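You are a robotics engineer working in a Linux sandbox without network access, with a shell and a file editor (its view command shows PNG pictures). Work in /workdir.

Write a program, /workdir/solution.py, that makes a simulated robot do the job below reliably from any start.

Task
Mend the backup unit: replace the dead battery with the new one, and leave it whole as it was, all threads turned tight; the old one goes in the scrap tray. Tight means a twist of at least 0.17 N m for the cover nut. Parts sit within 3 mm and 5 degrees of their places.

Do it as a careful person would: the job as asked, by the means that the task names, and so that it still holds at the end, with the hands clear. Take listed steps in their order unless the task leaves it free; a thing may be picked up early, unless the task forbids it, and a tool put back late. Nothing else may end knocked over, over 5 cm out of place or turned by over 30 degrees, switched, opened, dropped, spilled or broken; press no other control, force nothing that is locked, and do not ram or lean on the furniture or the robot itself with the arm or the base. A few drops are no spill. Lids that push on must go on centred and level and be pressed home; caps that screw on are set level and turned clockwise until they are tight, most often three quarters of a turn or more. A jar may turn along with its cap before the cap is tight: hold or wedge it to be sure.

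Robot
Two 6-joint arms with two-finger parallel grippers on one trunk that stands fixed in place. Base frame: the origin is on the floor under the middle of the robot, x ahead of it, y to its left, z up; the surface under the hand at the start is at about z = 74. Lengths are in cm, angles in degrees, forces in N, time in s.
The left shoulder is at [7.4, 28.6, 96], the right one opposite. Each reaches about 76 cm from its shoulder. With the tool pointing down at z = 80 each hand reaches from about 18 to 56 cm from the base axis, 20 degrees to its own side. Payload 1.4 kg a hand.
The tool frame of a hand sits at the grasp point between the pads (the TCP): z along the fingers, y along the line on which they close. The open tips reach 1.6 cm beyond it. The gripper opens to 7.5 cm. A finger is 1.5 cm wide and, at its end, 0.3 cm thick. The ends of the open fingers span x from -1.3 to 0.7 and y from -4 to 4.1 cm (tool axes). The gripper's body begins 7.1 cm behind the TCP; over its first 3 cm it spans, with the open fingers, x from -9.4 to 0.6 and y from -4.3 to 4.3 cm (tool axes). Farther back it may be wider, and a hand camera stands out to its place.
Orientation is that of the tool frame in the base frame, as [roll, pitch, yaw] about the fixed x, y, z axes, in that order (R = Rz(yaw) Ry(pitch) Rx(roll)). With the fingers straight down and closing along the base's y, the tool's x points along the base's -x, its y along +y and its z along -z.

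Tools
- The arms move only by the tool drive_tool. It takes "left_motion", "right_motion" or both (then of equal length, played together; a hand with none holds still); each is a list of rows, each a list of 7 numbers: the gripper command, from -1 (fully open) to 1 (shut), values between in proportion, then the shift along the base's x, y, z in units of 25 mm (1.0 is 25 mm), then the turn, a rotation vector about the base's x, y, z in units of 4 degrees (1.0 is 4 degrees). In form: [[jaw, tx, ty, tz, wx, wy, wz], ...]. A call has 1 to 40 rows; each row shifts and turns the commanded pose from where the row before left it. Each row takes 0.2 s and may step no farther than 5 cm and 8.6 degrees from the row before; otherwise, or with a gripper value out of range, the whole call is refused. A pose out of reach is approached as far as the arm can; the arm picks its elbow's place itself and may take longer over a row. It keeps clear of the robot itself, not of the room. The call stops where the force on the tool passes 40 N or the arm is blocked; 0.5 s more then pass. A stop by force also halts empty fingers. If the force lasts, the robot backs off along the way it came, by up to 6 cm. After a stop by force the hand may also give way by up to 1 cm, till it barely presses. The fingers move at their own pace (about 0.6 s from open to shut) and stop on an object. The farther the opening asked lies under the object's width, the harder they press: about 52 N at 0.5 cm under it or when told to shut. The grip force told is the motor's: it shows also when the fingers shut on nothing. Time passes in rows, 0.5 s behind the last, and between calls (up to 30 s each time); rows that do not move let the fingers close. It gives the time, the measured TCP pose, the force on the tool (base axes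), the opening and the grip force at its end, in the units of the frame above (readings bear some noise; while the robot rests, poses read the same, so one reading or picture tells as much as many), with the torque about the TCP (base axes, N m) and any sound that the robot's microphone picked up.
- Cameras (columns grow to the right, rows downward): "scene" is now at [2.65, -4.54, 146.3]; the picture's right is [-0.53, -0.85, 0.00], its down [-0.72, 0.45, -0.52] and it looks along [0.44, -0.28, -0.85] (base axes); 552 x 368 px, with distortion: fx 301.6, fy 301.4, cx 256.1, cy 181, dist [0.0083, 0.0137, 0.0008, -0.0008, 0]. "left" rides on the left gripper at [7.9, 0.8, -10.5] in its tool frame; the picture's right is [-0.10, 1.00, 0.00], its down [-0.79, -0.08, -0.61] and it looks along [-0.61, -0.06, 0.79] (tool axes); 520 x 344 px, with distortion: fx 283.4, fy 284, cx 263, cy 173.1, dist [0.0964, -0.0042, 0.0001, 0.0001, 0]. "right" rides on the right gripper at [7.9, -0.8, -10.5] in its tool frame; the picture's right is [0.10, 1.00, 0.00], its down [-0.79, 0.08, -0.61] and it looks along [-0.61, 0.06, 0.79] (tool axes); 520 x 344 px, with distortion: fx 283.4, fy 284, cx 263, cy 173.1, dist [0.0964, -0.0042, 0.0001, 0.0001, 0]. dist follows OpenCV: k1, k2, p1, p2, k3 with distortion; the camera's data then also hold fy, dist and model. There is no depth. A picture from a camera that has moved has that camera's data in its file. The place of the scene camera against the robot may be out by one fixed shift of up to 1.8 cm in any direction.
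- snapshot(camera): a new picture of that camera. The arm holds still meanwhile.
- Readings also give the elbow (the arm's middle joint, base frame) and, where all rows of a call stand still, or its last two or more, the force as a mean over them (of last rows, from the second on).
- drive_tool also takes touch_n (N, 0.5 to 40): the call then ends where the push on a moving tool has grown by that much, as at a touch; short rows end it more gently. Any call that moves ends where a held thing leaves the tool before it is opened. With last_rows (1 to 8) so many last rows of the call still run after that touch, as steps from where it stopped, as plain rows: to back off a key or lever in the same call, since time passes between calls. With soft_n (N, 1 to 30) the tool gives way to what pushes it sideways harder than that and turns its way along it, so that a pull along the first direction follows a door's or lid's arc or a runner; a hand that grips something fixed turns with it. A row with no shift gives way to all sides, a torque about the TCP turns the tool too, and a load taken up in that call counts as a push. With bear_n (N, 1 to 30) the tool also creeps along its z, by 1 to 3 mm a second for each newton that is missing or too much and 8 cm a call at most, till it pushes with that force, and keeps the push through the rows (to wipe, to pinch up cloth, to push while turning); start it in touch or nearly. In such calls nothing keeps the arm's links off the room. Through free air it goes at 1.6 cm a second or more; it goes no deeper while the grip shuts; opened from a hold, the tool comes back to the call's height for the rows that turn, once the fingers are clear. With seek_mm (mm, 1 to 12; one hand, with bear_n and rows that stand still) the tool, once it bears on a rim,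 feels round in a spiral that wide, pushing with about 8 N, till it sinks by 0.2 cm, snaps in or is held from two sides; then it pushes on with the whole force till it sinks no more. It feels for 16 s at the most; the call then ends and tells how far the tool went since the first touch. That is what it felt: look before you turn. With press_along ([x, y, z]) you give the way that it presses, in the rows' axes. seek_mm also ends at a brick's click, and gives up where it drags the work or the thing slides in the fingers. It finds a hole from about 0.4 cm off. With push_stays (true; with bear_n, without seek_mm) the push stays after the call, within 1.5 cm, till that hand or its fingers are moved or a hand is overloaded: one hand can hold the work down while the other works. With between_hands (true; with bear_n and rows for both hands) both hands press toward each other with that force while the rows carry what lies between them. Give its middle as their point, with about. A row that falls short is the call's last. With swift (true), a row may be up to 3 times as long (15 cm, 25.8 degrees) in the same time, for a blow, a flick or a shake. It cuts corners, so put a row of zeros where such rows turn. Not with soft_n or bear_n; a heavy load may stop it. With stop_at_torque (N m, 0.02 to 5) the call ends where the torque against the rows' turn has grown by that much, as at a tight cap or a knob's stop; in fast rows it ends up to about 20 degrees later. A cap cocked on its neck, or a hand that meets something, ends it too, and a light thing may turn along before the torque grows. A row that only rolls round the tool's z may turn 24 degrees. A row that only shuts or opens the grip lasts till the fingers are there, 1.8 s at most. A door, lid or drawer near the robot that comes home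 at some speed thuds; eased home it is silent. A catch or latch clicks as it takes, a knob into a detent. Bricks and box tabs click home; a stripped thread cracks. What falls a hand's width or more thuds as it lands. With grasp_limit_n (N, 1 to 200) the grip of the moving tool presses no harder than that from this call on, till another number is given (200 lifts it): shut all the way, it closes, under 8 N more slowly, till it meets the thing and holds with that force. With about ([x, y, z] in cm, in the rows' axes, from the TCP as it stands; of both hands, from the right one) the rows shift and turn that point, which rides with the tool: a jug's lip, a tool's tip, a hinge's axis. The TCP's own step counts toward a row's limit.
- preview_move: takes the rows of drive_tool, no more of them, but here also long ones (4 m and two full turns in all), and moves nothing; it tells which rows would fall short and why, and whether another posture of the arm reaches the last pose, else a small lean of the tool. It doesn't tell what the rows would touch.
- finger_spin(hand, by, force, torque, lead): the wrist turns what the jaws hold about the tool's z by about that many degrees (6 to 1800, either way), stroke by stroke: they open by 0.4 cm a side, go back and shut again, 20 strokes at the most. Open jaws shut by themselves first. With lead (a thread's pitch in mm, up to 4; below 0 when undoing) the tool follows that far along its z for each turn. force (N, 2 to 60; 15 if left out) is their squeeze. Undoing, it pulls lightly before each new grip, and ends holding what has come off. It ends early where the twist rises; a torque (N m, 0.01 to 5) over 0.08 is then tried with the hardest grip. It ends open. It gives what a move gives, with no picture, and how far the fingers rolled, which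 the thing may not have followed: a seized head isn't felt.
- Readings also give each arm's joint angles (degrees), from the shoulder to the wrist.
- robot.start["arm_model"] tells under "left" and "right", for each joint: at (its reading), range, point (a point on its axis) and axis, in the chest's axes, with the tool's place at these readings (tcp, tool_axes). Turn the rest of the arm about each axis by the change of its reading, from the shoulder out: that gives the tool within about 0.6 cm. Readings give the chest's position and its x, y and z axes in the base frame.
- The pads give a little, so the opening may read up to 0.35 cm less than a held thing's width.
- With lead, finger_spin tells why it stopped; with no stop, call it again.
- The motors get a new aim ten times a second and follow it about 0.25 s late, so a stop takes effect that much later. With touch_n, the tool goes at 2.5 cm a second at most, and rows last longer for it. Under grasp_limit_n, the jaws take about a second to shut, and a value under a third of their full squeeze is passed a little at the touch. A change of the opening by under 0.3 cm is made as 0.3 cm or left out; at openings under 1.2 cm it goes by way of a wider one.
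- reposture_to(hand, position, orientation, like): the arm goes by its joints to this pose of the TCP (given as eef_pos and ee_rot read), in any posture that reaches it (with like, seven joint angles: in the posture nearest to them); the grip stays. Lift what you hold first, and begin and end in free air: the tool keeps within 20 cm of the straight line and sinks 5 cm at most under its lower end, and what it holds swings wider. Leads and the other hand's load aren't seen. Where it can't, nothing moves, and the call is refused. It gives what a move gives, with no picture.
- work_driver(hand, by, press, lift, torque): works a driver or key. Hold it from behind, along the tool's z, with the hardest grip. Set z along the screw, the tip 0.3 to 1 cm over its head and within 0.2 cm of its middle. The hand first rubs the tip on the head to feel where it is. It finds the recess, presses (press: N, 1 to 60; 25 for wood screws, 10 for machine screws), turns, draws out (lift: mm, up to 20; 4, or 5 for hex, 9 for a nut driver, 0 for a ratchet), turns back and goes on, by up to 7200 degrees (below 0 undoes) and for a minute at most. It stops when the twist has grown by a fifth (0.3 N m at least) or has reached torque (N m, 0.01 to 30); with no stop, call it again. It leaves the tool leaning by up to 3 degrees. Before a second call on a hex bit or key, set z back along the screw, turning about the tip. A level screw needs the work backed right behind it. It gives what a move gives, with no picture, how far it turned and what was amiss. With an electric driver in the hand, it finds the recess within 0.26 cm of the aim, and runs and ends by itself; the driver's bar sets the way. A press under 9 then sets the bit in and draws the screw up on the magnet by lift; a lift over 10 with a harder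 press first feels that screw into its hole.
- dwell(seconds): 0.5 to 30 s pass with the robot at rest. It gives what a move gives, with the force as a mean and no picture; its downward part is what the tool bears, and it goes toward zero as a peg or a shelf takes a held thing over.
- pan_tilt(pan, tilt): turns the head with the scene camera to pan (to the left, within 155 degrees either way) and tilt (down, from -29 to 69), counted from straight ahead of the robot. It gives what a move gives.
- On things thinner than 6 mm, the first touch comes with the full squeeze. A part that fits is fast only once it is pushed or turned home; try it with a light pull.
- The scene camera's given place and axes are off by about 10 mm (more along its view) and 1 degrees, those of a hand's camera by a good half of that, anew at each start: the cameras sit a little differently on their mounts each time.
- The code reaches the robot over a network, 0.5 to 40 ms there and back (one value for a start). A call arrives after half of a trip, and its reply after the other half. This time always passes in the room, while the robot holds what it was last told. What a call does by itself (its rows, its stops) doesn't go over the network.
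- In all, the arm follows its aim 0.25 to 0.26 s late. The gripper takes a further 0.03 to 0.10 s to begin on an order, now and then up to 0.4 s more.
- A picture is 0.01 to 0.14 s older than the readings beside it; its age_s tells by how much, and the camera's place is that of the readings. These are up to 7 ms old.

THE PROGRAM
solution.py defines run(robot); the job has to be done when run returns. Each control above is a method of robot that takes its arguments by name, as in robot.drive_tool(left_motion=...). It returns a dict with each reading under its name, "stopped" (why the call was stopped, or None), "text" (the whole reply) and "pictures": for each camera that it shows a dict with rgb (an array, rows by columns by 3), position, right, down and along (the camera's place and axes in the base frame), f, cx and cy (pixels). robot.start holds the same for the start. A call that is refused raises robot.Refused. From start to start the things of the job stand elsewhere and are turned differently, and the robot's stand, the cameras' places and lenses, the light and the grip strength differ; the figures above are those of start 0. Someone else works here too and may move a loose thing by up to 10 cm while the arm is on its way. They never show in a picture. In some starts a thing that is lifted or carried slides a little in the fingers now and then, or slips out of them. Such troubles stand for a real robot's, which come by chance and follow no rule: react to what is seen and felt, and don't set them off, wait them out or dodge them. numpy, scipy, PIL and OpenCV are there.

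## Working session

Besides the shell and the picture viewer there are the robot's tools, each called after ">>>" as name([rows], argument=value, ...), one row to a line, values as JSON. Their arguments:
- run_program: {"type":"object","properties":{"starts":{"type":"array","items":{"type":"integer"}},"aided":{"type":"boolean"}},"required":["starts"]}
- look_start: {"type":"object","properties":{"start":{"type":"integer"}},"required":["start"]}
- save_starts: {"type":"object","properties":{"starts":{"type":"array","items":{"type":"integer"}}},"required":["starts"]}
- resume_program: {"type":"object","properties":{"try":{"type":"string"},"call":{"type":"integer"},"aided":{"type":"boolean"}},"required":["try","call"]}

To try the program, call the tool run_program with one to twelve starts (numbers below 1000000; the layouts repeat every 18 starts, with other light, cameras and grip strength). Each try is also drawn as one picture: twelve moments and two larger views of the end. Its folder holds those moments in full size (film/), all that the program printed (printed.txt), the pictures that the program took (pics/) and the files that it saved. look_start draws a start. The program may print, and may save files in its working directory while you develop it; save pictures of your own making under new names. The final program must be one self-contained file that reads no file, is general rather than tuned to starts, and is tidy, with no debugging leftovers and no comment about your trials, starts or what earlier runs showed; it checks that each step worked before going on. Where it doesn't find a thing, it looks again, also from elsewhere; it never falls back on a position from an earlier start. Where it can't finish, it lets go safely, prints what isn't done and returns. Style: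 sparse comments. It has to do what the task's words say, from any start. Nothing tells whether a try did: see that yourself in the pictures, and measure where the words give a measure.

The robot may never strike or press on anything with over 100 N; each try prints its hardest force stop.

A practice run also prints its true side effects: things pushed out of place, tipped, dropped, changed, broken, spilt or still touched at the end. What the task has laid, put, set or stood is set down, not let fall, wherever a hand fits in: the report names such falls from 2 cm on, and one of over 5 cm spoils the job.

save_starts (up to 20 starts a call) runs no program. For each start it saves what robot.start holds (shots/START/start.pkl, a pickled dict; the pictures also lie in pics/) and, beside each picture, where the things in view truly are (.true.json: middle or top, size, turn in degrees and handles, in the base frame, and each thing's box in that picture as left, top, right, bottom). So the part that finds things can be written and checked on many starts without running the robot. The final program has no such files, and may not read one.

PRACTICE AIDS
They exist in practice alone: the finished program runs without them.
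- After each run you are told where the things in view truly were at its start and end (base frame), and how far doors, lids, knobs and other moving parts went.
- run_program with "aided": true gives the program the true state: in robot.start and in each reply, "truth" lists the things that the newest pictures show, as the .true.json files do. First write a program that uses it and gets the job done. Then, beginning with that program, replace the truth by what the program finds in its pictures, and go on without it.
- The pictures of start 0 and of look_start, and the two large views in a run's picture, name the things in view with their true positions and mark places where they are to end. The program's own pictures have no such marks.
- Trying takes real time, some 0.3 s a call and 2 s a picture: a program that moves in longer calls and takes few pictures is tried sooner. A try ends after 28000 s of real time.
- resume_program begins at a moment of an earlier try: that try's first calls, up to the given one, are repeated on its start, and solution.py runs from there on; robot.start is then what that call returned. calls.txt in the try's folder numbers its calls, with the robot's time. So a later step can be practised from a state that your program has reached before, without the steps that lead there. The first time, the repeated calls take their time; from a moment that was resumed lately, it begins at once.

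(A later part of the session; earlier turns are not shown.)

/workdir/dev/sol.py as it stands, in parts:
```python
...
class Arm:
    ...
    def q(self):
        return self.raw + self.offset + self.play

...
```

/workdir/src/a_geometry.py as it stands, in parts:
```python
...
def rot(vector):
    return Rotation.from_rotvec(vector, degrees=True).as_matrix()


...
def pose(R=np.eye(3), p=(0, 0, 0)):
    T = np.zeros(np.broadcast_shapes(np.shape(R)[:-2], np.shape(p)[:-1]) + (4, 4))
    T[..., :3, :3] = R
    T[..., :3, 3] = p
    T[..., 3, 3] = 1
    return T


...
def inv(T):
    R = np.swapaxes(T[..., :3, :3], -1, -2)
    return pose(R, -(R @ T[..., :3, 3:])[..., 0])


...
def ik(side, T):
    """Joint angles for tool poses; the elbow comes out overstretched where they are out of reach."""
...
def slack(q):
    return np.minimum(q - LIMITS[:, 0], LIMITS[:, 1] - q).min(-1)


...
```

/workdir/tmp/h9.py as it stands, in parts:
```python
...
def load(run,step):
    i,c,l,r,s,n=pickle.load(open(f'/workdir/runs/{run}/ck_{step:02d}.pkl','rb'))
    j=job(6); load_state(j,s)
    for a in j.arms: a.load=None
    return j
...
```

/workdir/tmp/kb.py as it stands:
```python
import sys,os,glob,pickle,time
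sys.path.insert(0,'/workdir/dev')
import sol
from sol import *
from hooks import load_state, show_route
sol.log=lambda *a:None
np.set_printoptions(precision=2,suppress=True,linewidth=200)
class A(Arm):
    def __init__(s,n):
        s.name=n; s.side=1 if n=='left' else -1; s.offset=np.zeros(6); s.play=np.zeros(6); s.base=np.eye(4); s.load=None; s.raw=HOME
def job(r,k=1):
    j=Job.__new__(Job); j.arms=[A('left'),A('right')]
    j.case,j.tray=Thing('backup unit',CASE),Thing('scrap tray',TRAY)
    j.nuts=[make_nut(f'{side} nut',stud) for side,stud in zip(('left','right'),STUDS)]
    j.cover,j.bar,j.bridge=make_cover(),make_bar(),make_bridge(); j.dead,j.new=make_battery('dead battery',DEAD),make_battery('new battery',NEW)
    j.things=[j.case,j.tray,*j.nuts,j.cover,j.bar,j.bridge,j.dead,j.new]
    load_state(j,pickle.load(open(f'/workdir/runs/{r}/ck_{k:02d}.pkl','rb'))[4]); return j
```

>>> run_program(starts=[745,774,777,779,780,781,783,785,786,788,790,791])

```text
start 745: the program ran to its end; ended at 1138 s after 627 calls; force stops 1, the hardest at 40 N; side effects: none; picture: runs/097_start745/film.png
truly, at the start (base frame, cm): backup unit case middle [49.1, 10.2, 78.9], turned -73.0 degrees; new battery middle [73.8, 11.2, 76.8], turned -47.0 degrees; backup unit cover middle [49.1, 10.2, 81.5], turned -73.0 degrees; cover nut middle [44.0, 16.1, 83.6], turned -73.0 degrees; cover nut middle [48.3, 2.4, 83.6], turned -73.0 degrees; scrap tray top [70.2, -6.9, 74.4], turned -34.0 degrees
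truly, at the end (base frame, cm): backup unit case middle [49.1, 10.2, 78.9], turned -73.0 degrees; backup unit cover middle [49.0, 10.3, 81.5], turned -73.0 degrees; cover nut middle [44.0, 16.1, 83.6], turned -16.0 degrees; cover nut middle [48.3, 2.4, 83.6], turned -126.0 degrees; dead battery middle [67.9, -8.5, 77.2], turned -153.0 degrees; scrap tray top [70.2, -6.9, 74.4], turned -34.0 degrees; screen cloth middle [16.2, 59.0, 74.3], its own corners [[17.2, 44.7, 74.3], [30.3, 59.4, 74.3], [15.5, 72.7, 74.3], [2.4, 57.9, 74.3]], 100% lying open; screwdriver middle [36.4, 74.2, 75.1], turned -135.0 degrees
The battery is replaced and the unit is closed.

start 774: the program ran to its end; ended at 1227 s after 711 calls; force stops 0; side effects: none; picture: runs/097_start774/film.png
truly, at the start (base frame, cm): backup unit case middle [49.4, -6.7, 78.9], turned -157.0 degrees; new battery middle [31.5, -49.3, 76.8], turned 148.0 degrees; backup unit cover middle [49.4, -6.7, 81.5], turned -157.0 degrees; cover nut middle [54.8, -1.0, 83.6], turned -157.0 degrees; cover nut middle [41.6, -6.6, 83.6], turned -157.0 degrees; scrap tray middle [14.4, -50.8, 75.7], turned -140.0 degrees; backup unit leaflet middle [47.0, -58.8, 87.3], turned -135.0 degrees
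truly, at the end (base frame, cm): backup unit case middle [49.4, -6.7, 78.9], turned -157.0 degrees; new battery middle [48.5, -4.7, 77.6], turned -157.0 degrees; clamp bar middle [48.3, -3.8, 81.2], turned -157.0 degrees; backup unit cover middle [49.3, -6.8, 81.5], turned -157.0 degrees; contact bridge middle [49.7, -7.6, 80.2], turned -157.0 degrees; cover nut middle [54.8, -1.0, 83.6], turned 148.0 degrees; cover nut middle [41.5, -6.6, 83.6], turned -76.0 degrees; dead battery middle [14.3, -50.3, 77.2], turned 130.0 degrees; scrap tray middle [14.4, -50.8, 75.7], turned -140.0 degrees; backup unit leaflet middle [47.0, -58.8, 87.3], turned -135.0 degrees; folded orange t-shirt middle [-5.0, -69.6, 76.9], turned -134.0 degrees; folded orange t-shirt middle [-4.2, -71.3, 74.9], turned -136.0 degrees
The battery is replaced and the unit is closed.

start 777: the program ran to its end; ended at 1168 s after 641 calls; force stops 0; side effects: none; picture: runs/097_start777/film.png
truly, at the start (base frame, cm): backup unit case middle [52.1, 17.9, 78.9], turned -73.0 degrees; new battery middle [70.9, -13.6, 76.8], turned -85.0 degrees; backup unit cover middle [52.1, 17.9, 81.5], turned -73.0 degrees; cover nut middle [47.0, 23.8, 83.6], turned -73.0 degrees; cover nut middle [51.3, 10.1, 83.6], turned -73.0 degrees; scrap tray top [50.9, -23.6, 74.4], turned -93.0 degrees; scrap tray middle [50.9, -23.6, 75.7], turned -93.0 degrees
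truly, at the end (base frame, cm): backup unit case middle [52.1, 17.9, 78.9], turned -73.0 degrees; backup unit cover middle [52.1, 18.0, 81.5], turned -72.0 degrees; cover nut middle [47.0, 23.8, 83.6], turned -43.0 degrees; cover nut middle [51.3, 10.1, 83.6], turned 138.0 degrees; dead battery middle [50.7, -23.7, 77.2], turned -2.0 degrees; scrap tray top [50.9, -23.6, 74.4], turned -93.0 degrees
The battery is replaced and the unit is closed.

start 779: the program ran to its end; ended at 1032 s after 549 calls; force stops 0; side effects: none; picture: runs/097_start779/film.png
truly, at the start (base frame, cm): backup unit case middle [49.9, 29.5, 78.9], turned -61.0 degrees; new battery middle [70.7, -4.6, 76.8], turned -3.0 degrees; backup unit cover middle [49.9, 29.6, 81.5], turned -61.0 degrees; cover nut middle [43.7, 34.3, 83.6], turned -61.0 degrees; cover nut middle [50.7, 21.8, 83.6], turned -61.0 degrees; scrap tray top [53.2, -22.2, 74.4], turned -122.0 degrees; scrap tray middle [53.2, -22.2, 75.7], turned -122.0 degrees; folded orange t-shirt middle [60.7, -52.7, 76.9], turned -89.0 degrees; folded orange t-shirt middle [62.5, -53.4, 74.9], turned -91.0 degrees
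truly, at the end (base frame, cm): backup unit case middle [49.9, 29.5, 78.9], turned -61.0 degrees; backup unit cover middle [49.7, 29.6, 81.5], turned -61.0 degrees; cover nut middle [43.7, 34.3, 83.6], turned -40.0 degrees; cover nut middle [50.7, 21.7, 83.6], turned -18.0 degrees; dead battery middle [52.5, -22.1, 77.2], turned -32.0 degrees
The battery is replaced and the unit is closed.

start 780: the program ran to its end; ended at 1121 s after 622 calls; force stops 0; side effects: none; picture: runs/097_start780/film.png
truly, at the start (base frame, cm): backup unit case middle [55.4, 23.2, 78.9], turned -117.0 degrees; new battery middle [71.9, -11.1, 76.8], turned -25.0 degrees; backup unit cover middle [55.4, 23.2, 81.5], turned -117.0 degrees; cover nut middle [55.9, 31.0, 83.6], turned -117.0 degrees; cover nut middle [49.4, 18.2, 83.6], turned -117.0 degrees; scrap tray top [52.9, -24.1, 74.4], turned -107.0 degrees; scrap tray middle [52.9, -24.1, 75.7], turned -107.0 degrees
truly, at the end (base frame, cm): backup unit case middle [55.3, 23.2, 78.9], turned -116.0 degrees; backup unit cover middle [55.2, 23.1, 81.5], turned -116.0 degrees; cover nut middle [55.6, 31.0, 83.6], turned -116.0 degrees; cover nut middle [49.3, 18.1, 83.6], turned -106.0 degrees; dead battery middle [52.4, -24.2, 77.2], turned 163.0 degrees
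The battery is replaced and the unit is closed.

start 781: the program ran to its end; ended at 1088 s after 606 calls; force stops 0; side effects: none; picture: runs/097_start781/film.png
truly, at the start (base frame, cm): backup unit case middle [49.1, 10.2, 78.9], turned -73.0 degrees; new battery middle [73.8, 11.2, 76.8], turned -47.0 degrees; backup unit cover middle [49.1, 10.2, 81.5], turned -73.0 degrees; cover nut middle [44.0, 16.1, 83.6], turned -73.0 degrees; cover nut middle [48.3, 2.4, 83.6], turned -73.0 degrees; scrap tray top [70.2, -7.0, 74.4], turned -34.0 degrees
truly, at the end (base frame, cm): backup unit case middle [48.9, 10.2, 78.9], turned -74.0 degrees; backup unit cover middle [48.7, 10.3, 81.5], turned -74.0 degrees; cover nut middle [43.9, 16.2, 83.6], turned -6.0 degrees; cover nut middle [47.9, 2.4, 83.6], turned -76.0 degrees; dead battery middle [67.6, -7.8, 77.2], turned -134.0 degrees; scrap tray top [70.2, -7.0, 74.4], turned -34.0 degrees; screen cloth middle [16.2, 59.0, 74.3], its own corners [[17.2, 44.7, 74.3], [30.3, 59.4, 74.3], [15.5, 72.7, 74.3], [2.4, 57.9, 74.3]], 100% lying open; screwdriver middle [36.4, 74.2, 75.1], turned -135.0 degrees; charger box middle [3.5, -79.2, 75.8], turned -131.0 degrees
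The battery is replaced and the unit is closed.

start 783: the program ran to its end; ended at 1047 s after 556 calls; force stops 0; side effects: none; picture: runs/097_start783/film.png
truly, at the start (base frame, cm): backup unit case middle [47.5, 28.3, 78.9], turned -134.0 degrees; new battery middle [66.1, -9.1, 76.8], turned -129.0 degrees; backup unit cover middle [47.5, 28.3, 81.5], turned -134.0 degrees; cover nut middle [50.4, 35.6, 83.6], turned -134.0 degrees; cover nut middle [40.3, 25.3, 83.6], turned -134.0 degrees; scrap tray top [60.4, -26.3, 74.4], turned -84.0 degrees; scrap tray middle [60.4, -26.3, 75.7], turned -84.0 degrees; folded orange t-shirt middle [55.7, -52.7, 76.9], turned -89.0 degrees; folded orange t-shirt middle [57.5, -53.4, 74.9], turned -91.0 degrees
truly, at the end (base frame, cm): backup unit case middle [47.5, 28.3, 78.9], turned -135.0 degrees; backup unit cover middle [47.4, 28.3, 81.5], turned -134.0 degrees; cover nut middle [50.3, 35.6, 83.6], turned -78.0 degrees; cover nut middle [40.2, 25.3, 83.6], turned -73.0 degrees; dead battery middle [59.7, -26.5, 77.2], turned 6.0 degrees; folded orange t-shirt middle [55.7, -52.7, 76.9], turned -89.0 degrees
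The battery is replaced and the unit is closed.

start 785: the program ran to its end; ended at 1065 s after 566 calls; force stops 0; side effects: none; picture: runs/097_start785/film.png
truly, at the start (base frame, cm): backup unit case middle [42.2, 29.3, 78.9], turned -112.0 degrees; new battery middle [54.7, -5.0, 76.8], turned 151.0 degrees; backup unit cover middle [42.2, 29.3, 81.5], turned -112.0 degrees; cover nut middle [42.0, 37.1, 83.6], turned -112.0 degrees; cover nut middle [36.6, 23.8, 83.6], turned -112.0 degrees; scrap tray top [47.3, -23.1, 74.4], turned -67.0 degrees; scrap tray middle [47.3, -23.1, 75.7], turned -67.0 degrees; screen cloth middle [48.2, 65.2, 74.3], its own corners [[38.7, 54.5, 74.3], [58.4, 55.6, 74.3], [57.3, 75.4, 74.3], [37.6, 74.3, 74.3]], 100% lying open
truly, at the end (base frame, cm): backup unit case middle [42.1, 29.3, 78.9], turned -112.0 degrees; backup unit cover middle [42.0, 29.3, 81.5], turned -112.0 degrees; cover nut middle [42.0, 37.1, 83.6], turned 4.0 degrees; cover nut middle [36.5, 23.8, 83.6], turned -94.0 degrees; dead battery middle [46.5, -23.2, 77.2], turned -157.0 degrees; folded orange t-shirt middle [45.7, -52.7, 76.9], turned -89.0 degrees; folded orange t-shirt middle [47.5, -53.4, 74.9], turned -91.0 degrees
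The battery is replaced and the unit is closed.

start 786: the program ran to its end; ended at 1132 s after 635 calls; force stops 0; side effects: none; picture: runs/097_start786/film.png
truly, at the start (base frame, cm): backup unit case middle [48.0, 23.2, 78.9], turned -36.0 degrees; new battery middle [59.6, -4.9, 76.8], turned -94.0 degrees; backup unit cover middle [48.0, 23.2, 81.5], turned -36.0 degrees; cover nut middle [40.3, 25.0, 83.6], turned -36.0 degrees; cover nut middle [52.0, 16.5, 83.6], turned -36.0 degrees; scrap tray top [50.7, -20.4, 74.4], turned -96.0 degrees; scrap tray middle [50.7, -20.4, 75.7], turned -96.0 degrees
truly, at the end (base frame, cm): backup unit case middle [47.9, 23.2, 78.9], turned -37.0 degrees; backup unit cover middle [47.8, 23.2, 81.5], turned -37.0 degrees; cover nut middle [40.3, 25.0, 83.6], turned -7.0 degrees; cover nut middle [51.8, 16.4, 83.6], turned -76.0 degrees; dead battery middle [50.2, -20.6, 77.2], turned -6.0 degrees; folded orange t-shirt middle [50.7, -47.7, 76.9], turned -89.0 degrees; folded orange t-shirt middle [52.5, -48.4, 74.9], turned -91.0 degrees
The battery is replaced and the unit is closed.

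start 788: the program ran to its end; ended at 807 s after 494 calls; force stops 4, the hardest at 40 N; side effects: ups nut0 on the floor; picture: runs/097_start788/film.png
truly, at the start (base frame, cm): backup unit case middle [55.3, 17.8, 78.9], turned -112.0 degrees; new battery middle [73.0, -1.5, 76.8], turned -92.0 degrees; backup unit cover middle [55.3, 17.8, 81.5], turned -112.0 degrees; cover nut middle [55.1, 25.6, 83.6], turned -112.0 degrees; cover nut middle [49.7, 12.3, 83.6], turned -112.0 degrees; scrap tray top [63.1, -17.1, 74.4], turned -88.0 degrees
truly, at the end (base frame, cm): backup unit case middle [47.6, 19.4, 78.9], turned -103.0 degrees; new battery middle [45.4, 19.9, 77.6], turned -103.0 degrees; clamp bar middle [72.2, 30.2, 75.2], turned -105.0 degrees; backup unit cover middle [63.1, 52.7, 77.5], turned -30.0 degrees; contact bridge middle [48.5, 19.1, 80.2], turned -103.0 degrees; cover nut middle [33.6, 41.4, 0.8], turned -155.0 degrees; cover nut middle [47.9, 46.6, 75.1], turned -94.0 degrees; dead battery middle [61.1, -16.5, 77.2], turned 151.0 degrees
Stopped: there is no way to move the contact bridge. Not done: fit the contact bridge; fit the clamp bar; fit the cover; tighten the left nut; tighten the right nut; clear the hands.

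start 790: the program ran to its end; ended at 1035 s after 553 calls; force stops 0; side effects: none; picture: runs/097_start790/film.png
truly, at the start (base frame, cm): backup unit case middle [48.7, 30.8, 78.9], turned -122.0 degrees; new battery middle [63.7, -7.1, 76.8], turned -77.0 degrees; backup unit cover middle [48.7, 30.8, 81.5], turned -122.0 degrees; cover nut middle [49.9, 38.5, 83.6], turned -122.0 degrees; cover nut middle [42.2, 26.4, 83.6], turned -122.0 degrees; scrap tray top [47.1, -17.4, 74.4], turned -99.0 degrees; scrap tray middle [47.1, -17.4, 75.7], turned -99.0 degrees; folded orange t-shirt middle [55.7, -47.7, 76.9], turned -89.0 degrees; folded orange t-shirt middle [57.5, -48.4, 74.9], turned -91.0 degrees
truly, at the end (base frame, cm): backup unit case middle [48.6, 30.9, 78.9], turned -123.0 degrees; backup unit cover middle [48.5, 30.8, 81.5], turned -123.0 degrees; cover nut middle [49.9, 38.6, 83.6], turned -63.0 degrees; cover nut middle [42.1, 26.5, 83.6], turned -77.0 degrees; dead battery middle [47.1, -17.5, 77.2], turned 151.0 degrees
The battery is replaced and the unit is closed.

start 791: the program ran to its end; ended at 1152 s after 599 calls; force stops 0; side effects: none; picture: runs/097_start791/film.png
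truly, at the start (base frame, cm): backup unit case middle [52.5, 19.7, 78.9], turned -72.0 degrees; new battery middle [71.9, -8.2, 76.8], turned 147.0 degrees; backup unit cover middle [52.5, 19.7, 81.5], turned -72.0 degrees; cover nut middle [47.3, 25.6, 83.6], turned -72.0 degrees; cover nut middle [51.7, 11.9, 83.6], turned -72.0 degrees; scrap tray top [53.6, -26.1, 74.4], turned -88.0 degrees; scrap tray middle [53.6, -26.1, 75.7], turned -88.0 degrees
truly, at the end (base frame, cm): backup unit case middle [52.4, 19.7, 78.9], turned -73.0 degrees; backup unit cover middle [52.3, 19.8, 81.5], turned -73.0 degrees; cover nut middle [47.3, 25.7, 83.6], turned -87.0 degrees; cover nut middle [51.6, 11.9, 83.6], turned -33.0 degrees; dead battery middle [52.9, -26.1, 77.2], turned 2.0 degrees
The battery is replaced and the unit is closed.
```

```bash
cd /workdir; cat runs/097_start788/printed.txt; head -3 runs/097_start788/calls.txt; grep -n "reposture\|stop" runs/097_start788/calls.txt | head; awk '$1>=385' runs/097_start788/calls.txt | awk '{printf "%s:%s:%s ", $1,$2,substr($4,1,4)}'; echo; ls runs/097_start788/pics/*.png | xargs -n1 basename | tr '\n' ' '; cat tmp/pics.py
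```

```text
Stopped: there is no way to move the contact bridge. Not done: fit the contact bridge; fit the clamp bar; fit the cover; tighten the left nut; tighten the right nut; clear the hands.
1 1.3 s pan_tilt
2 1.3 s snapshot
3 2.2 s drive_tool
5:5 3.1 s reposture_to
12:12 10.0 s reposture_to
428:428 693.6 s reposture_to
440:440 707.6 s reposture_to
442:442 710.3 s reposture_to
444:444 713.2 s reposture_to
449:449 722.4 s reposture_to
453:453 732.7 s reposture_to
455:455 735.6 s reposture_to
457:457 738.3 s reposture_to
385:632.9:driv 386:635.2:driv 387:635.2:snap 388:639.4:driv 389:639.4:snap 390:641.9:driv 391:641.9:snap 392:643.4:driv 393:644.1:driv 394:644.8:driv 395:645.5:driv 396:647.3:driv 397:648.8:driv 398:649.9:driv 399:651.0:driv 400:651.7:driv 401:652.7:driv 402:654.7:driv 403:654.7:snap 404:656.5:driv 405:661.3:driv 406:661.3:snap 407:663.2:driv 408:663.9:driv 409:664.6:driv 410:665.4:driv 411:666.8:driv 412:668.9:driv 413:668.9:snap 414:672.9:driv 415:672.9:snap 416:675.3:driv 417:675.3:snap 418:676.8:driv 419:677.5:driv 420:678.3:driv 421:679.3:driv 422:683.2:driv 423:684.7:driv 424:685.8:driv 425:686.9:driv 426:689.9:driv 427:692.8:driv 428:693.6:repo 429:694.3:driv 430:695.2:driv 431:695.9:driv 432:698.5:driv 433:698.5:snap 434:699.8:driv 435:701.5:driv 436:702.4:driv 437:704.3:driv 438:704.4:snap 439:706.9:driv 440:707.6:repo 441:709.5:driv 442:710.3:repo 443:712.4:driv 444:713.2:repo 445:718.0:driv 446:719.1:driv 447:719.1:snap 448:721.6:driv 449:722.4:repo 450:726.7:driv 451:728.2:driv 452:732.0:driv 453:732.7:repo 454:734.8:driv 455:735.6:repo 456:737.5:driv 457:738.3:repo 458:742.3:driv 459:744.5:driv 460:745.2:repo 461:747.1:driv 462:747.1:snap 463:749.9:driv 464:750.6:repo 465:755.5:driv 466:757.1:driv 467:760.4:driv 468:761.2:repo 469:763.1:driv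 470:763.9:repo 471:766.0:driv 472:766.7:repo 473:770.5:driv 474:770.5:snap 475:775.1:driv 476:778.1:driv 477:779.4:driv 478:782.8:driv 479:783.5:repo 480:785.6:driv 481:786.4:repo 482:788.6:driv 483:789.4:repo 484:791.6:driv 485:792.4:repo 486:794.3:driv 487:795.1:repo 488:797.0:driv 489:797.8:repo 490:799.4:driv 491:800.1:driv 492:801.0:driv 493:802.9:driv 494:806.9:driv 
000_left.png 000_right.png 000_scene.png 002_scene.png 004_left.png 009_left.png 012_right.png 017_right.png 019_scene.png 022_left.png 024_left.png 027_left.png 030_left.png 033_left.png 036_left.png 038_left.png 043_right.png 045_right.png 048_right.png 050_right.png 053_right.png 055_right.png 058_right.png 062_right.png 067_right.png 069_right.png 071_right.png 074_right.png 076_right.png 082_right.png 086_right.png 090_right.png 093_right.png 095_right.png 097_right.png 099_right.png 105_right.png 109_right.png 114_right.png 116_right.png 123_right.png 128_left.png 225_left.png 227_left.png 233_left.png 237_left.png 321_left.png 323_left.png 329_left.png 333_left.png 340_left.png 342_left.png 348_left.png 351_left.png 359_left.png 361_left.png 367_left.png 370_left.png 378_left.png 380_left.png 386_left.png 389_left.png 394_left.png 397_left.png 403_left.png 406_left.png 411_left.png 413_left.png 415_scene.png 421_left.png 424_left.png 432_left.png 434_left.png 436_left.png 449_left.png 452_left.png 459_left.png 461_left.png 463_left.png 480_left.png 485_left.png 494_left.png 510_left.png 523_left.png import sys,glob,cv2,numpy as np
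d=glob.glob(f'/workdir/runs/{sys.argv[1]}')[0]; a,b=int(sys.argv[2]),int(sys.argv[3]); cols=int(sys.argv[4]) if len(sys.argv)>4 else 4
n=lambda f:int(f.split('/')[-1].split('_')[0])
tiles=[]; w=1280//cols
for f in sorted(glob.glob(d+'/pics/*.png'),key=n):
    if a<=n(f)<=b:
        im=cv2.resize(cv2.imread(f),(w,w*2//3),interpolation=cv2.INTER_AREA); cv2.putText(im,f.split('/')[-1][:-4],(4,16),0,.55,(0,255,255),2); tiles.append(im)
while len(tiles)%cols: tiles.append(0*tiles[0])
cv2.imwrite('/workdir/tmp/a.png',np.vstack([np.hstack(tiles[i:i+cols]) for i in range(0,len(tiles),cols)]))
```

View /workdir/runs/097_start788/film.png

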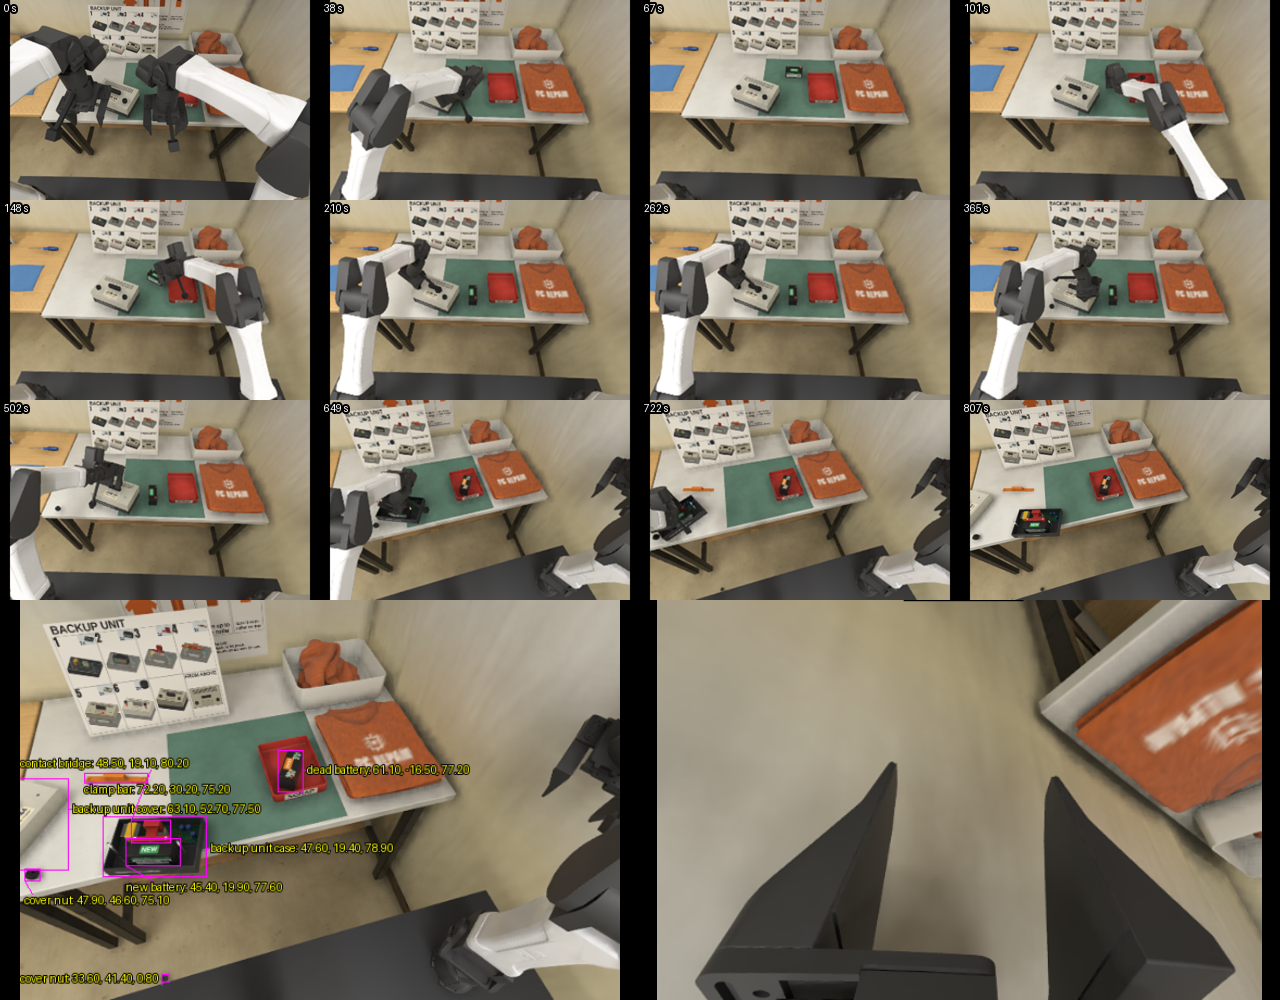

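```bash
cd /workdir && python tmp/pics.py 097_start788 449 523 3; awk '$1>=405 && $1<=432' runs/094_start716/calls.txt | awk '{printf "%s:%s:%s ", $1,$2,substr($4,1,4)}'; echo; sed -n '/STEP 9/,/STEP 10/p' runs/094_start716/log.txt | cut -c1-170; cat runs/097_start788/pics/480_left.json | head -c 600
```

```text
405:676.1:driv 406:676.1:snap 407:681.1:driv 408:681.1:snap 409:684.0:driv 410:684.0:snap 411:686.0:driv 412:686.8:driv 413:687.5:driv 414:688.2:driv 415:689.8:driv 416:693.1:driv 417:694.2:driv 418:695.4:driv 419:696.5:driv 420:699.4:driv 421:702.3:driv 422:703.1:repo 423:703.9:driv 424:704.8:driv 425:706.7:driv 426:706.7:snap 427:708.4:driv 428:712.4:driv 429:712.4:snap 430:714.1:driv 431:715.6:driv 432:716.3:driv 
397 663 === STEP 9 fit the contact bridge cpu 61
397 663 route contact bridge l x0.0 yaw90 lean24/0 ->(58,17,-112) c5.3
399 669 travel left 5 1 [-22.  72.  46.   6.  96.   4.] miss [ 0.17  0.    0.45 -0.75  0.39  0.03]
400 669 snap 67 left
400 669 see contact bridge 0.40 fit 0.48 121 like 0.76 [ 0.03 -0.02  0.46 -0.09  0.17  0.07] err [0.   0.64 0.36 0.28]
400 669 see contact bridge 1.50 fit 0.48 120 like 0.76 [-0.01 -0.01  0.47  0.07  0.27  0.47] err [-0.03  0.63  0.37  0.68]
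403 672 reach contact bridge [-0.08 -0.08 -0.08  0.55 -0.25  0.11]
404 674 closed 3.51 [ 0.18  0.    0.67 -0.83  0.58 -0.27]
405 676 lift contact bridge [ 0.16  0.04  0.38  0.16 -0.35  0.08] [-3.1 -0.1 -0.2]
406 676 snap 68 left
406 676 gauge contact bridge fit 0.34 160 in tool [ 0.23  0.01 -0.04 -0.15 -0.33  1.01] width 3.47 [47.82 41.81 40.37]
407 681 travel left 4 2 [13. 52. 59. 45. 87. -8.] miss [ 0.04  0.28 -0.46  0.6   0.19 -0.29]
408 681 snap 69 left
408 681 gauge contact bridge fit 0.90 159 in tool [ 0.22 -0.   -0.17  0.09 -2.58  1.03] width 3.47 [112.76  96.67  96.7 ]
408 681 see backup unit 0.40 fit 0.69 520 like 0.75 [ 0.12 -0.07  0.07 -0.08 -0.24  0.13] err [0.16 0.23 0.12 0.56]
410 684 snap 70 left
410 684 gauge contact bridge fit 0.87 159 in tool [ 0.    0.   -0.03  0.15 -0.12  0.07] width 3.47 [110.27  95.33  96.87]
410 684 see backup unit 0.40 fit 0.64 427 like 0.73 [-0.   -0.02  0.03  0.1  -0.21 -0.06] err [0.14 0.21 0.08 0.49]
411 686 nudged [ 0.03  0.04  1.43 -0.11  0.14 -0.31]
412 687 nudged [-0.13  0.01  1.34 -0.25  0.54  0.27]
413 688 nudged [-0.08  0.03  1.26 -0.19  0.48  0.06]
414 688 nudged [ 0.    0.01  1.14 -0.18  0.47  0.04]
414 688 above contact bridge 0 (0, 0) [ 0.    0.01  1.14 -0.18  0.47  0.04]
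415 690 landed [ 0.03  0.02  0.58 -0.18  0.29 -0.06] [ 5.  -1.2  1.5]
416 693 rubbed [-0.   -0.01  0.27 -0.15  0.22  0.02] [ 8.4 -1.6  0.7]
418 695 press contact bridge 3 [ 0.02  0.02  0.2  -0.13  0.17  0.02] [ 1.8 -0.3  1.8]
419 696 press contact bridge 6 [-0.01  0.03  0.1  -0.09  0.2  -0.05] [1.3 0.4 4.2]
420 699 bear 18 [58.03 16.98 81.62] [ 4.1 -0.6 15. ] [ 0.05  0.1  -0.01]
421 702 HEARD snap
421 702 bear 24 [57.98 16.98 81.39] [-5.3  0.8 22.1] [ 0.01  0.14 -0.06]
422 703 eased [58.   16.99 81.76] [ 5.9 -2.3  3.1] [-0.07 -0.2  -0.04]
426 707 snap 71 left
426 707 see backup unit 0.40 fit 0.74 601 like 0.77 [ 0.03  0.03  0.05 -0.07 -0.11  0.13] err [0.16 0.24 0.1  0.62]
426 707 seat contact bridge 0.89 [ 0.    0.04  0.08  1.17 -0.07  0.03]
426 707 === STEP 10 fit the clamp bar cpu 66
{"position": [46.64, 22.16, 90.8], "right": [0.4043, 0.9146, 0.0074], "down": [0.294, -0.1376, 0.9459], "along": [0.8661, -0.3802, -0.3245], "f": 283.4, "cx": 263.0, "cy": 173.1, "fy": 284.0, "dist": [0.0964, -0.0042, 0.0001, 0.0001, 0], "model": "radial", "age_s": 0.12}
```

View /workdir/tmp/a.png

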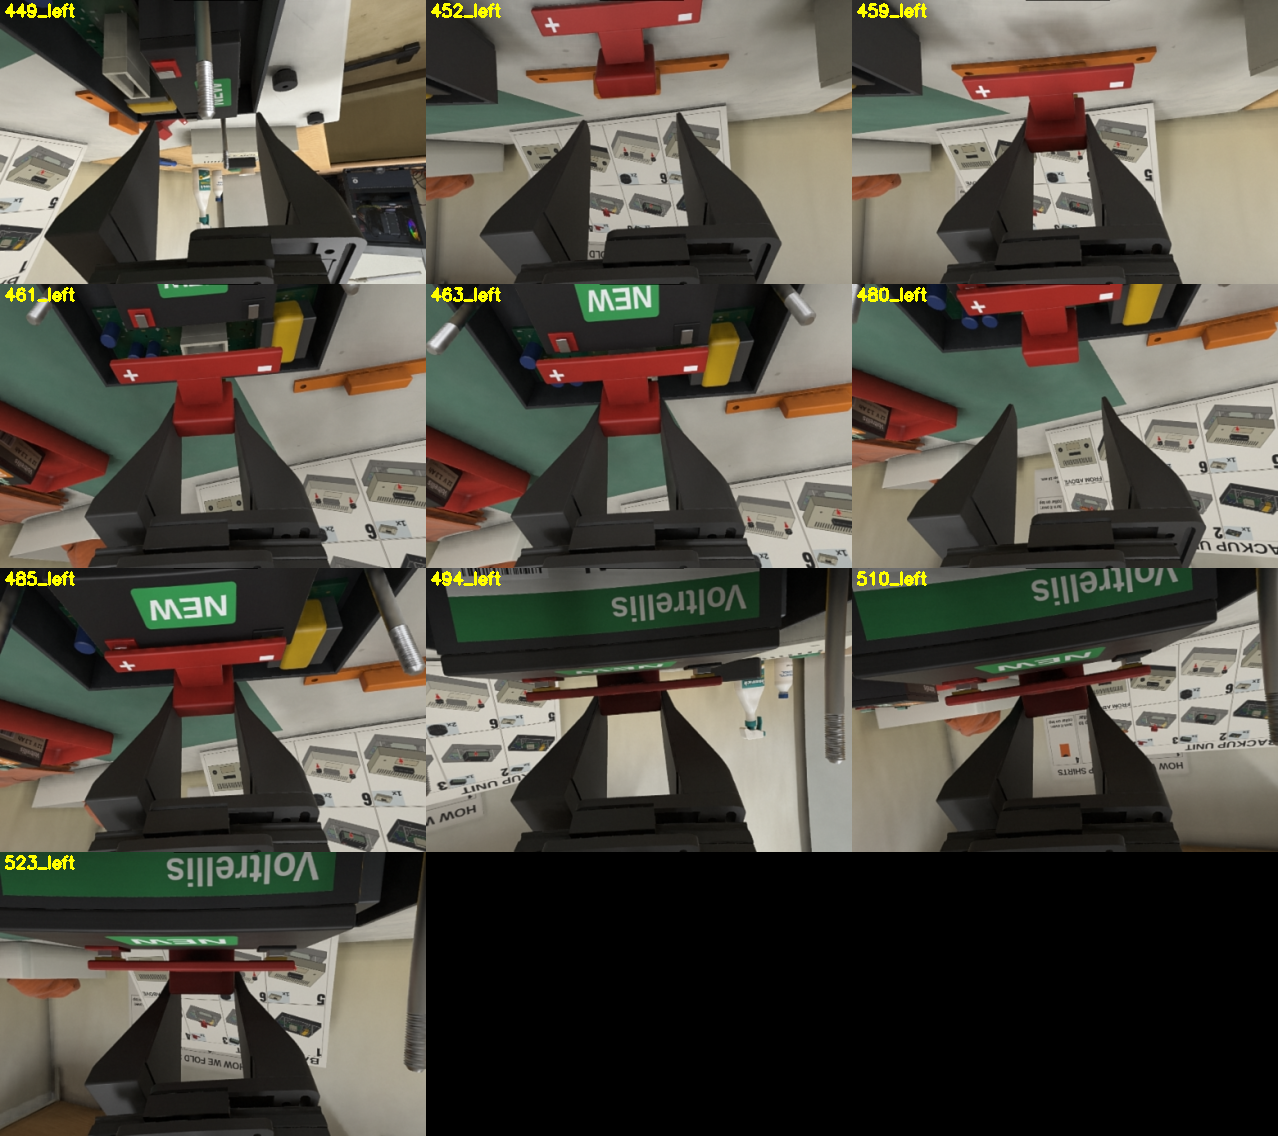

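```bash
cd /workdir && sed -n '/^LIMITS/,/^# ------/p' src/a_geometry.py; cat > tmp/k6.py <<'E'
from kb import *
import json
def tool(f):
    c=json.load(open(f)); C=pose(np.array([c['right'],c['down'],c['along']]).T,c['position'])
    M=pose(np.array([[-0.10,1,0],[-0.79,-0.08,-0.61],[-0.61,-0.06,0.79]]).T,[7.9,.8,-10.5]); T=C@inv(M)
    T[:3,:3]=Rotation.from_matrix(T[:3,:3]).as_matrix(); return T
for n in (461,463,480,485):
    T=tool(f'/workdir/runs/097_start788/pics/{n}_left.json'); q=ik(1,T)
    print(n,T[:3,3],'lean %.1f'%np.degrees(np.arccos(-T[2,2])),q.round(),slack(q))
T=tool('/workdir/runs/097_start788/pics/461_left.json')
for a in (-4,-3,-2,-1,0,1,2):
    U=T@pose(rot([0,a,0])); print(a,np.degrees(np.arccos(-U[2,2])).round(1),slack(ik(1,U)).round(1))
E
cd tmp && python k6.py; grep -n "arm.line(raised(arm.T\|\.line(raised(T, HOVER\|\.line(raised(T, thing.lift\|line(over(thing.lift\|line(above" ../src/*.py
```

```text
LIMITS = np.array([[-148, 68], [-88, 118], [22, 175], [-87, 87], [2, 178], [-118, 118]], float)
UPPER_ARM, FOREARM, WRIST_LINK = 26.4, np.array([24.5, 0, 6]), 7.4
WRIST_TO_TCP = np.array([4.4, 0, 16.63])


def shoulder(side):
    return np.array([6.0, 30.0 * side, 96.0])


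def fk(side, q):
    q = np.moveaxis(np.asarray(q), -1, 0)
    R = rz(-side * q[0])
    p = shoulder(side) + R @ [2, 0, 0]
    for angle, link in ((q[1], UPPER_ARM * UP), (q[2] - 90, FOREARM), (q[3] - 90, -WRIST_LINK * UP)):
        R = R @ ry(angle)
        p = p + R @ link
    R = R @ rx(side * (q[4] - 90)) @ rz(side * q[5]) @ FLIP
    return pose(R, p + R @ WRIST_TO_TCP)


def ik(side, T):
    """Joint angles for tool poses; the elbow comes out overstretched where they are out of reach."""
    x, y, z = np.moveaxis(T[..., :3, 3] - T[..., :3, :3] @ WRIST_TO_TCP - shoulder(side), -1, 0)
    heading = np.arctan2(y, x)
    M = rz(-np.degrees(heading)) @ T[..., :3, :3] @ FLIP
    pitch = np.arctan2(M[..., 0, 2], M[..., 2, 2])
    r = np.hypot(x, y) - 2 + WRIST_LINK * np.sin(pitch)
    z = z + WRIST_LINK * np.cos(pitch)
    a, b = UPPER_ARM, norm(FOREARM)
    c = (r * r + z * z - a * a - b * b) / (2 * a * b)
    bend = np.arccos(np.clip(c, -1, 1))
    q2 = np.arctan2(r, z) - np.arctan2(b * np.sin(bend), a + b * np.cos(bend))
    q3 = bend + np.arctan2(FOREARM[2], FOREARM[0]) - np.maximum(c - 1, 0)
    q5 = np.pi / 2 - side * np.arcsin(np.clip(M[..., 1, 2], -1, 1))
    q6 = side * np.arctan2(M[..., 1, 0], M[..., 1, 1])
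    return np.degrees(np.stack([-side * heading, q2, q3, pitch + np.pi - q2 - q3, q5, q6], -1))


def slack(q):
    return np.minimum(q - LIMITS[:, 0], LIMITS[:, 1] - q).min(-1)


def jacobian(side, q, point=(0, 0, 0)):
    T = fk(side, np.vstack([q, q + 1e-3 * np.eye(6)])) @ pose(p=point)
    return 1e3 * np.array([gap(T[0], U) for U in T[1:]]).T


def rising(side, q):
    """Joint angles that take the tool straight up from q, 2 cm at a time, with the wrist kept still."""
    path = [q]
    for _ in range(13):
        J = jacobian(side, path[-1])[:3, :3]
        step = np.linalg.solve(J.T @ J + 0.002 * np.eye(3), 2 * J[2])
        path.append(np.clip(path[-1] + [*step, 0, 0, 0], LIMITS[:, 0] + 2, LIMITS[:, 1] - 2))


def eased(rows):
    """Fractions of a way that takes so many rows at full speed, starting and ending gently."""
    k = np.arange(1, int(rows) + 4)
    speed = np.minimum(k, k[::-1]).clip(0, 3)
    return np.cumsum(speed) / speed.sum()


def paced(side, corners):
    """Rows along a chain of joint angles."""
    corners = np.array(corners)
    turns, shifts = np.abs(np.diff(corners, axis=0)).max(1), norm(np.diff(fk(side, corners)[:, :3, 3], axis=0))
    at = np.r_[0, np.cumsum(np.maximum(turns / 7, shifts / 3.5))]
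    return np.transpose([np.interp(at[-1] * eased(at[-1]), at, q) for q in corners.T])


461 [57.45 17.01 86.07] lean 16.1 [13. 64. 33. 67. 87. -4.] 11.430865136816578
463 [57.54 16.86 83.29] lean 13.8 [14. 70. 28. 69. 87. -4.] 6.041740774717674
480 [58.01 17.16 86.43] lean 33.4 [12. 43. 76. 28. 84. -4.] 54.22762627924956
485 [56.46 17.34 82.03] lean 28.3 [13. 46. 78. 28. 84. -4.] 55.44846840979683
-4 20.0 27.1
-3 19.0 23.9
-2 18.0 20.3
-1 17.1 16.3
0 16.1 11.4
1 15.1 5.0
2 14.1 -8.6
../src/i_job.py:48:            arm.line(raised(T, HOVER - 0.7))
../src/i_job.py:52:            arm.line(raised(T, HOVER))
../src/i_job.py:63:            arm.line(raised(arm.T, HOVER))
../src/i_job.py:79:        arm.line(above, step=0.8, free=False)
../src/i_job.py:94:        arm.line(raised(arm.T, height), step=1)
../src/i_job.py:115:            arm.line(raised(T, HOVER + 1))
../src/i_job.py:175:        arm.line(over(thing.lift, offset()[:2]), step=1, free=False)
../src/i_job.py:188:            arm.line(raised(T, thing.lift), step=1, free=False)
../src/i_job.py:312:        arm.line(raised(arm.T, HOVER + 1), step=1)
../src/i_job.py:367:                arm.line(raised(arm.T, HOVER))
../src/i_job.py:428:        arm.line(raised(arm.T, HOVER), step=1)
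../src/i_job.py:446:                    arm.line(raised(arm.T, TABLE - (arm.T @ inv(arm.hold.T))[2, 3]), step=1, free=False, touch_n=10)
```

```bash
cd /workdir && for d in runs/094_*; do echo "== $d"; sed -n '/STEP 6/,/STEP 7/p' $d/log.txt | grep "route\|closed\|lift\|HEARD\|travel\|gauge" | cut -c1-125 | head -7; done; grep -h " lift contact bridge" runs/0{69,76,88}_*/log.txt | awk '{print}' | cut -c1-110 | sed 's/.*bridge//' | python -c "
import sys,re,numpy as np
R=np.array([[float(x) for x in re.findall(r'-?\d+\.?\d*',l)] for l in sys.stdin]); print(np.sort(R[:,2]).round(1))"
```

```text
== runs/094_start703
242 483 route contact bridge l x0.0 yaw90 lean8/0 ->(39,64,-90) c5.1
244 488 travel left 1 1 [ -9.  51.  58.  63.  89. -10.] miss [-0.05  0.29 -0.3   0.09 -0.55  0.06]
250 494 closed 3.51 [ 0.04  0.01  0.01  0.03 -0.66 -0.03]
251 496 HEARD pop
251 496 lift contact bridge [-0.13 -0.06  0.04  0.05  0.18 -0.08] [ 1.3  1.3 -4.7]
252 496 gauge contact bridge fit 0.89 160 in tool [ 0.09  0.   -0.13  0.14 -0.14  0.02] width 3.51 [113.03  98.22  98.28]
253 501 travel left 4 4 [-55.  35. 104.  16.  59. -48.] miss [-0.09  0.13 -0.29 -0.12 -0.2  -0.  ]
== runs/094_start705
286 541 route contact bridge NONE
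286 541 route contact bridge l x0.0 yaw90 lean16/0 ->(58,40,-90) c3.8
288 545 travel left 0 2 [13. 51. 59. 56. 98. 28.] miss [-0.13  0.42 -1.07  0.7  -0.06 -0.15]
291 548 closed 3.50 [-0.09  0.03 -0.26 -0.05 -0.19 -0.03]
292 550 HEARD pop
292 550 lift contact bridge [-0.03  0.04  0.14 -0.01  0.02  0.07] [-0.2 -0.1 -3.2]
293 550 gauge contact bridge fit 0.85 156 in tool [-0.07  0.   -0.3  -0.07 -0.31  0.09] width 3.50 [115.11  99.94  99.98]
== runs/094_start706
238 478 route contact bridge l x0.0 yaw90 lean8/0 ->(58,6,-165) c5.1
240 482 travel left 0 1 [-9. 31. 93. 49. 93. 18.] miss [-0.16 -0.09 -0.04  0.36 -0.07 -0.08]
243 485 closed 3.51 [-0.16 -0.   -0.03  0.07 -0.2  -0.01]
244 487 HEARD pop
244 487 lift contact bridge [ 0.07  0.06 -0.05 -0.08 -0.    0.13] [-0.3  0.3 -2.7]
245 487 gauge contact bridge fit 0.87 158 in tool [-0.16  0.01 -0.11  0.14 -1.38  0.06] width 3.51 [107.73  94.38  94.28]
246 493 travel left 3 1 [ 17.  61.  56.  40.  58. -51.] miss [ 0.07  0.49 -0.55 -0.09  0.2  -0.27]
== runs/094_start708
274 527 route contact bridge l x0.0 yaw90 lean16/0 ->(62,41,-90) c5.8
276 532 travel left 1 3 [  8.  62.  39.  64.  85. -16.] miss [ 0.11  1.   -1.89  1.1   0.09  0.23]
280 537 closed 3.50 [ 0.02  0.07 -0.06 -0.19 -0.22  0.05]
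281 539 HEARD pop
281 539 lift contact bridge [-0.02  0.16 -0.08 -0.1   0.16  0.09] [-8.6  1.4 -0.7]
282 539 gauge contact bridge fit 0.86 159 in tool [-0.03 -0.01 -0.06 -0.13 -0.09  0.19] width 3.50 [117.6  102.26 101.5 ]
283 543 travel left 3 3 [-14.  44.  96.  -6.  79. -10.] miss [-0.04  0.08  0.35 -0.55 -0.23  0.16]
== runs/094_start709
277 515 route contact bridge l x0.0 yaw90 lean16/0 ->(62,20,-150) c5.1
279 521 travel left 0 1 [ 22.  51.  59.  58. 100.  38.] miss [ 0.21 -0.09  0.4  -0.45  0.23  0.13]
285 527 closed 3.51 [-0.08  0.02  0.   -0.24 -0.38  0.09]
286 529 HEARD pop
286 529 lift contact bridge [-0.09 -0.08  0.11  0.07  0.11  0.  ] [-0.5 -0.4 -3.1]
287 529 gauge contact bridge fit 0.85 159 in tool [ 0.   -0.01 -0.08 -0.15 -1.18  0.36] width 3.51 [110.99  95.52  96.32]
288 533 travel left 1 3 [  0.  55.  72.  26.  51. -49.] miss [-0.11  0.42 -0.55 -0.42 -0.11 -0.26]
== runs/094_start711
237 479 route contact bridge l x0.0 yaw90 lean8/0 ->(64,24,-45) c5.6
239 484 travel left 1 3 [  6.  42.  75.  57.  85. -38.] miss [-0.24 -0.12 -0.06  0.38 -0.08 -0.36]
242 488 closed 3.50 [ 0.04  0.03  0.05  0.01 -0.04 -0.01]
243 490 HEARD pop
243 490 lift contact bridge [-0.08  0.12  0.12  0.04  0.11  0.13] [-3.   0.9 -4.5]
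244 490 gauge contact bridge fit 0.89 158 in tool [ 0.05  0.   -0.06  0.14 -0.51 -0.04] width 3.50 [103.05  90.13  89.89]
245 494 travel left 2 2 [ 12.  63.  52.  41. 122.  50.] miss [ 0.12  0.18  0.   -0.37  0.33 -0.03]
== runs/094_start712
276 544 route contact bridge l x0.0 yaw90 lean16/0 ->(39,65,-90) c6.2
278 553 travel left 2 2 [ 13.  54.  53.  62.  79. -43.] miss [-0.05 -0.27  0.79 -0.05 -0.02 -0.44]
281 557 closed 3.50 [-0.   -0.07 -0.05 -0.2  -0.01 -0.09]
282 559 HEARD pop
282 559 lift contact bridge [-0.04  0.05 -0.03  0.14  0.11  0.05] [ 5.9 -1.6 -2.1]
283 559 gauge contact bridge fit 0.77 158 in tool [ 0.04 -0.01 -0.11  0.02  0.14  0.06] width 3.50 [100.53  88.3   87.69]
284 564 travel left 3 3 [-59.  36. 105.   8.  50. -48.] miss [-0.04  0.14  0.05 -0.18 -0.29 -0.16]
== runs/094_start714
264 510 route contact bridge l x0.0 yaw90 lean16/0 ->(66,10,-75) c6.7
266 516 travel left 2 1 [  6.  44.  71.  57. 103.  59.] miss [-0.05  0.39 -0.61  0.4  -0.12 -0.27]
269 520 closed 3.49 [ 0.01  0.03 -0.11  0.17 -0.15 -0.04]
270 522 HEARD pop
270 522 lift contact bridge [-0.06 -0.01  0.16 -0.05 -0.17  0.04] [-7.2  1.9 -2.6]
271 522 gauge contact bridge fit 0.79 158 in tool [ 0.02  0.01 -0.17  0.16 -0.54  0.1 ] width 3.49 [111.49  98.41  98.46]
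272 526 travel left 4 1 [ 25.  70.  43.  27. 118.  30.] miss [-0.09  0.35 -0.78 -0.24 -0.16  0.13]
== runs/094_start716
322 550 route contact bridge l x0.0 yaw90 lean24/0 ->(70,58,-60) c12.6
324 555 travel left 1 1 [13. 52. 58. 46. 87. -8.] miss [ 0.21 -0.66  1.72 -0.96  0.07  0.14]
328 560 closed 3.51 [-0.1  -0.08 -0.18 -0.    0.11 -0.11]
329 562 HEARD pop
329 562 lift contact bridge [-0.24 -0.   -0.05 -0.05 -0.21  0.02] [ 5.9 -2.4 -1.5]
330 562 gauge contact bridge fit 0.85 157 in tool [-0.1  -0.   -0.23  0.18 -1.38 -0.03] width 3.51 [112.8   97.99  97.98]
331 567 travel left 2 4 [-22.  73.  43.   9.  97.   5.] miss [ 0.    1.19 -2.76  1.08  0.07  0.11]
== runs/094_start718
239 481 route contact bridge l x0.0 yaw90 lean8/0 ->(44,14,-75) c4.2
241 486 travel left 0 4 [  2.  47.  67.  60.  86. -30.] miss [ 0.11  0.51 -1.05  0.65  0.11  0.19]
244 490 closed 3.50 [-0.1  -0.   -0.23 -0.29 -0.09 -0.12]
245 492 HEARD pop
245 492 lift contact bridge [-0.1  -0.03  0.1   0.03  0.27  0.05] [ 1.   1.6 -3.9]
246 492 gauge contact bridge fit 0.88 157 in tool [-0.08 -0.   -0.28  0.07  0.28  0.03] width 3.50 [105.78  92.01  91.98]
247 496 travel left 2 2 [ 32.  24. 126.   2. 118.  40.] miss [-0.05 -0.13  0.22 -0.41  0.18 -0.22]
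[-0.4 -0.3 -0.3 -0.2 -0.2 -0.2 -0.1 -0.1 -0.1 -0.1 -0.1 -0.1 -0.1 -0.1
 -0.  -0.  -0.  -0.  -0.  -0.  -0.  -0.  -0.   0.   0.   0.   0.   0.
  0.   0.   0.   0.   0.   0.   0.   0.   0.   0.   0.1  0.1  0.1  0.1
  0.1  0.1  0.1  0.1  0.1  0.1  0.1  0.1  0.1  0.1  0.2  0.2  0.2  0.2
  0.2  0.2  0.2  0.2  0.2  0.2  0.2  0.3  0.3  0.3  0.3  0.3  0.3  0.4
  0.4  0.6]
```

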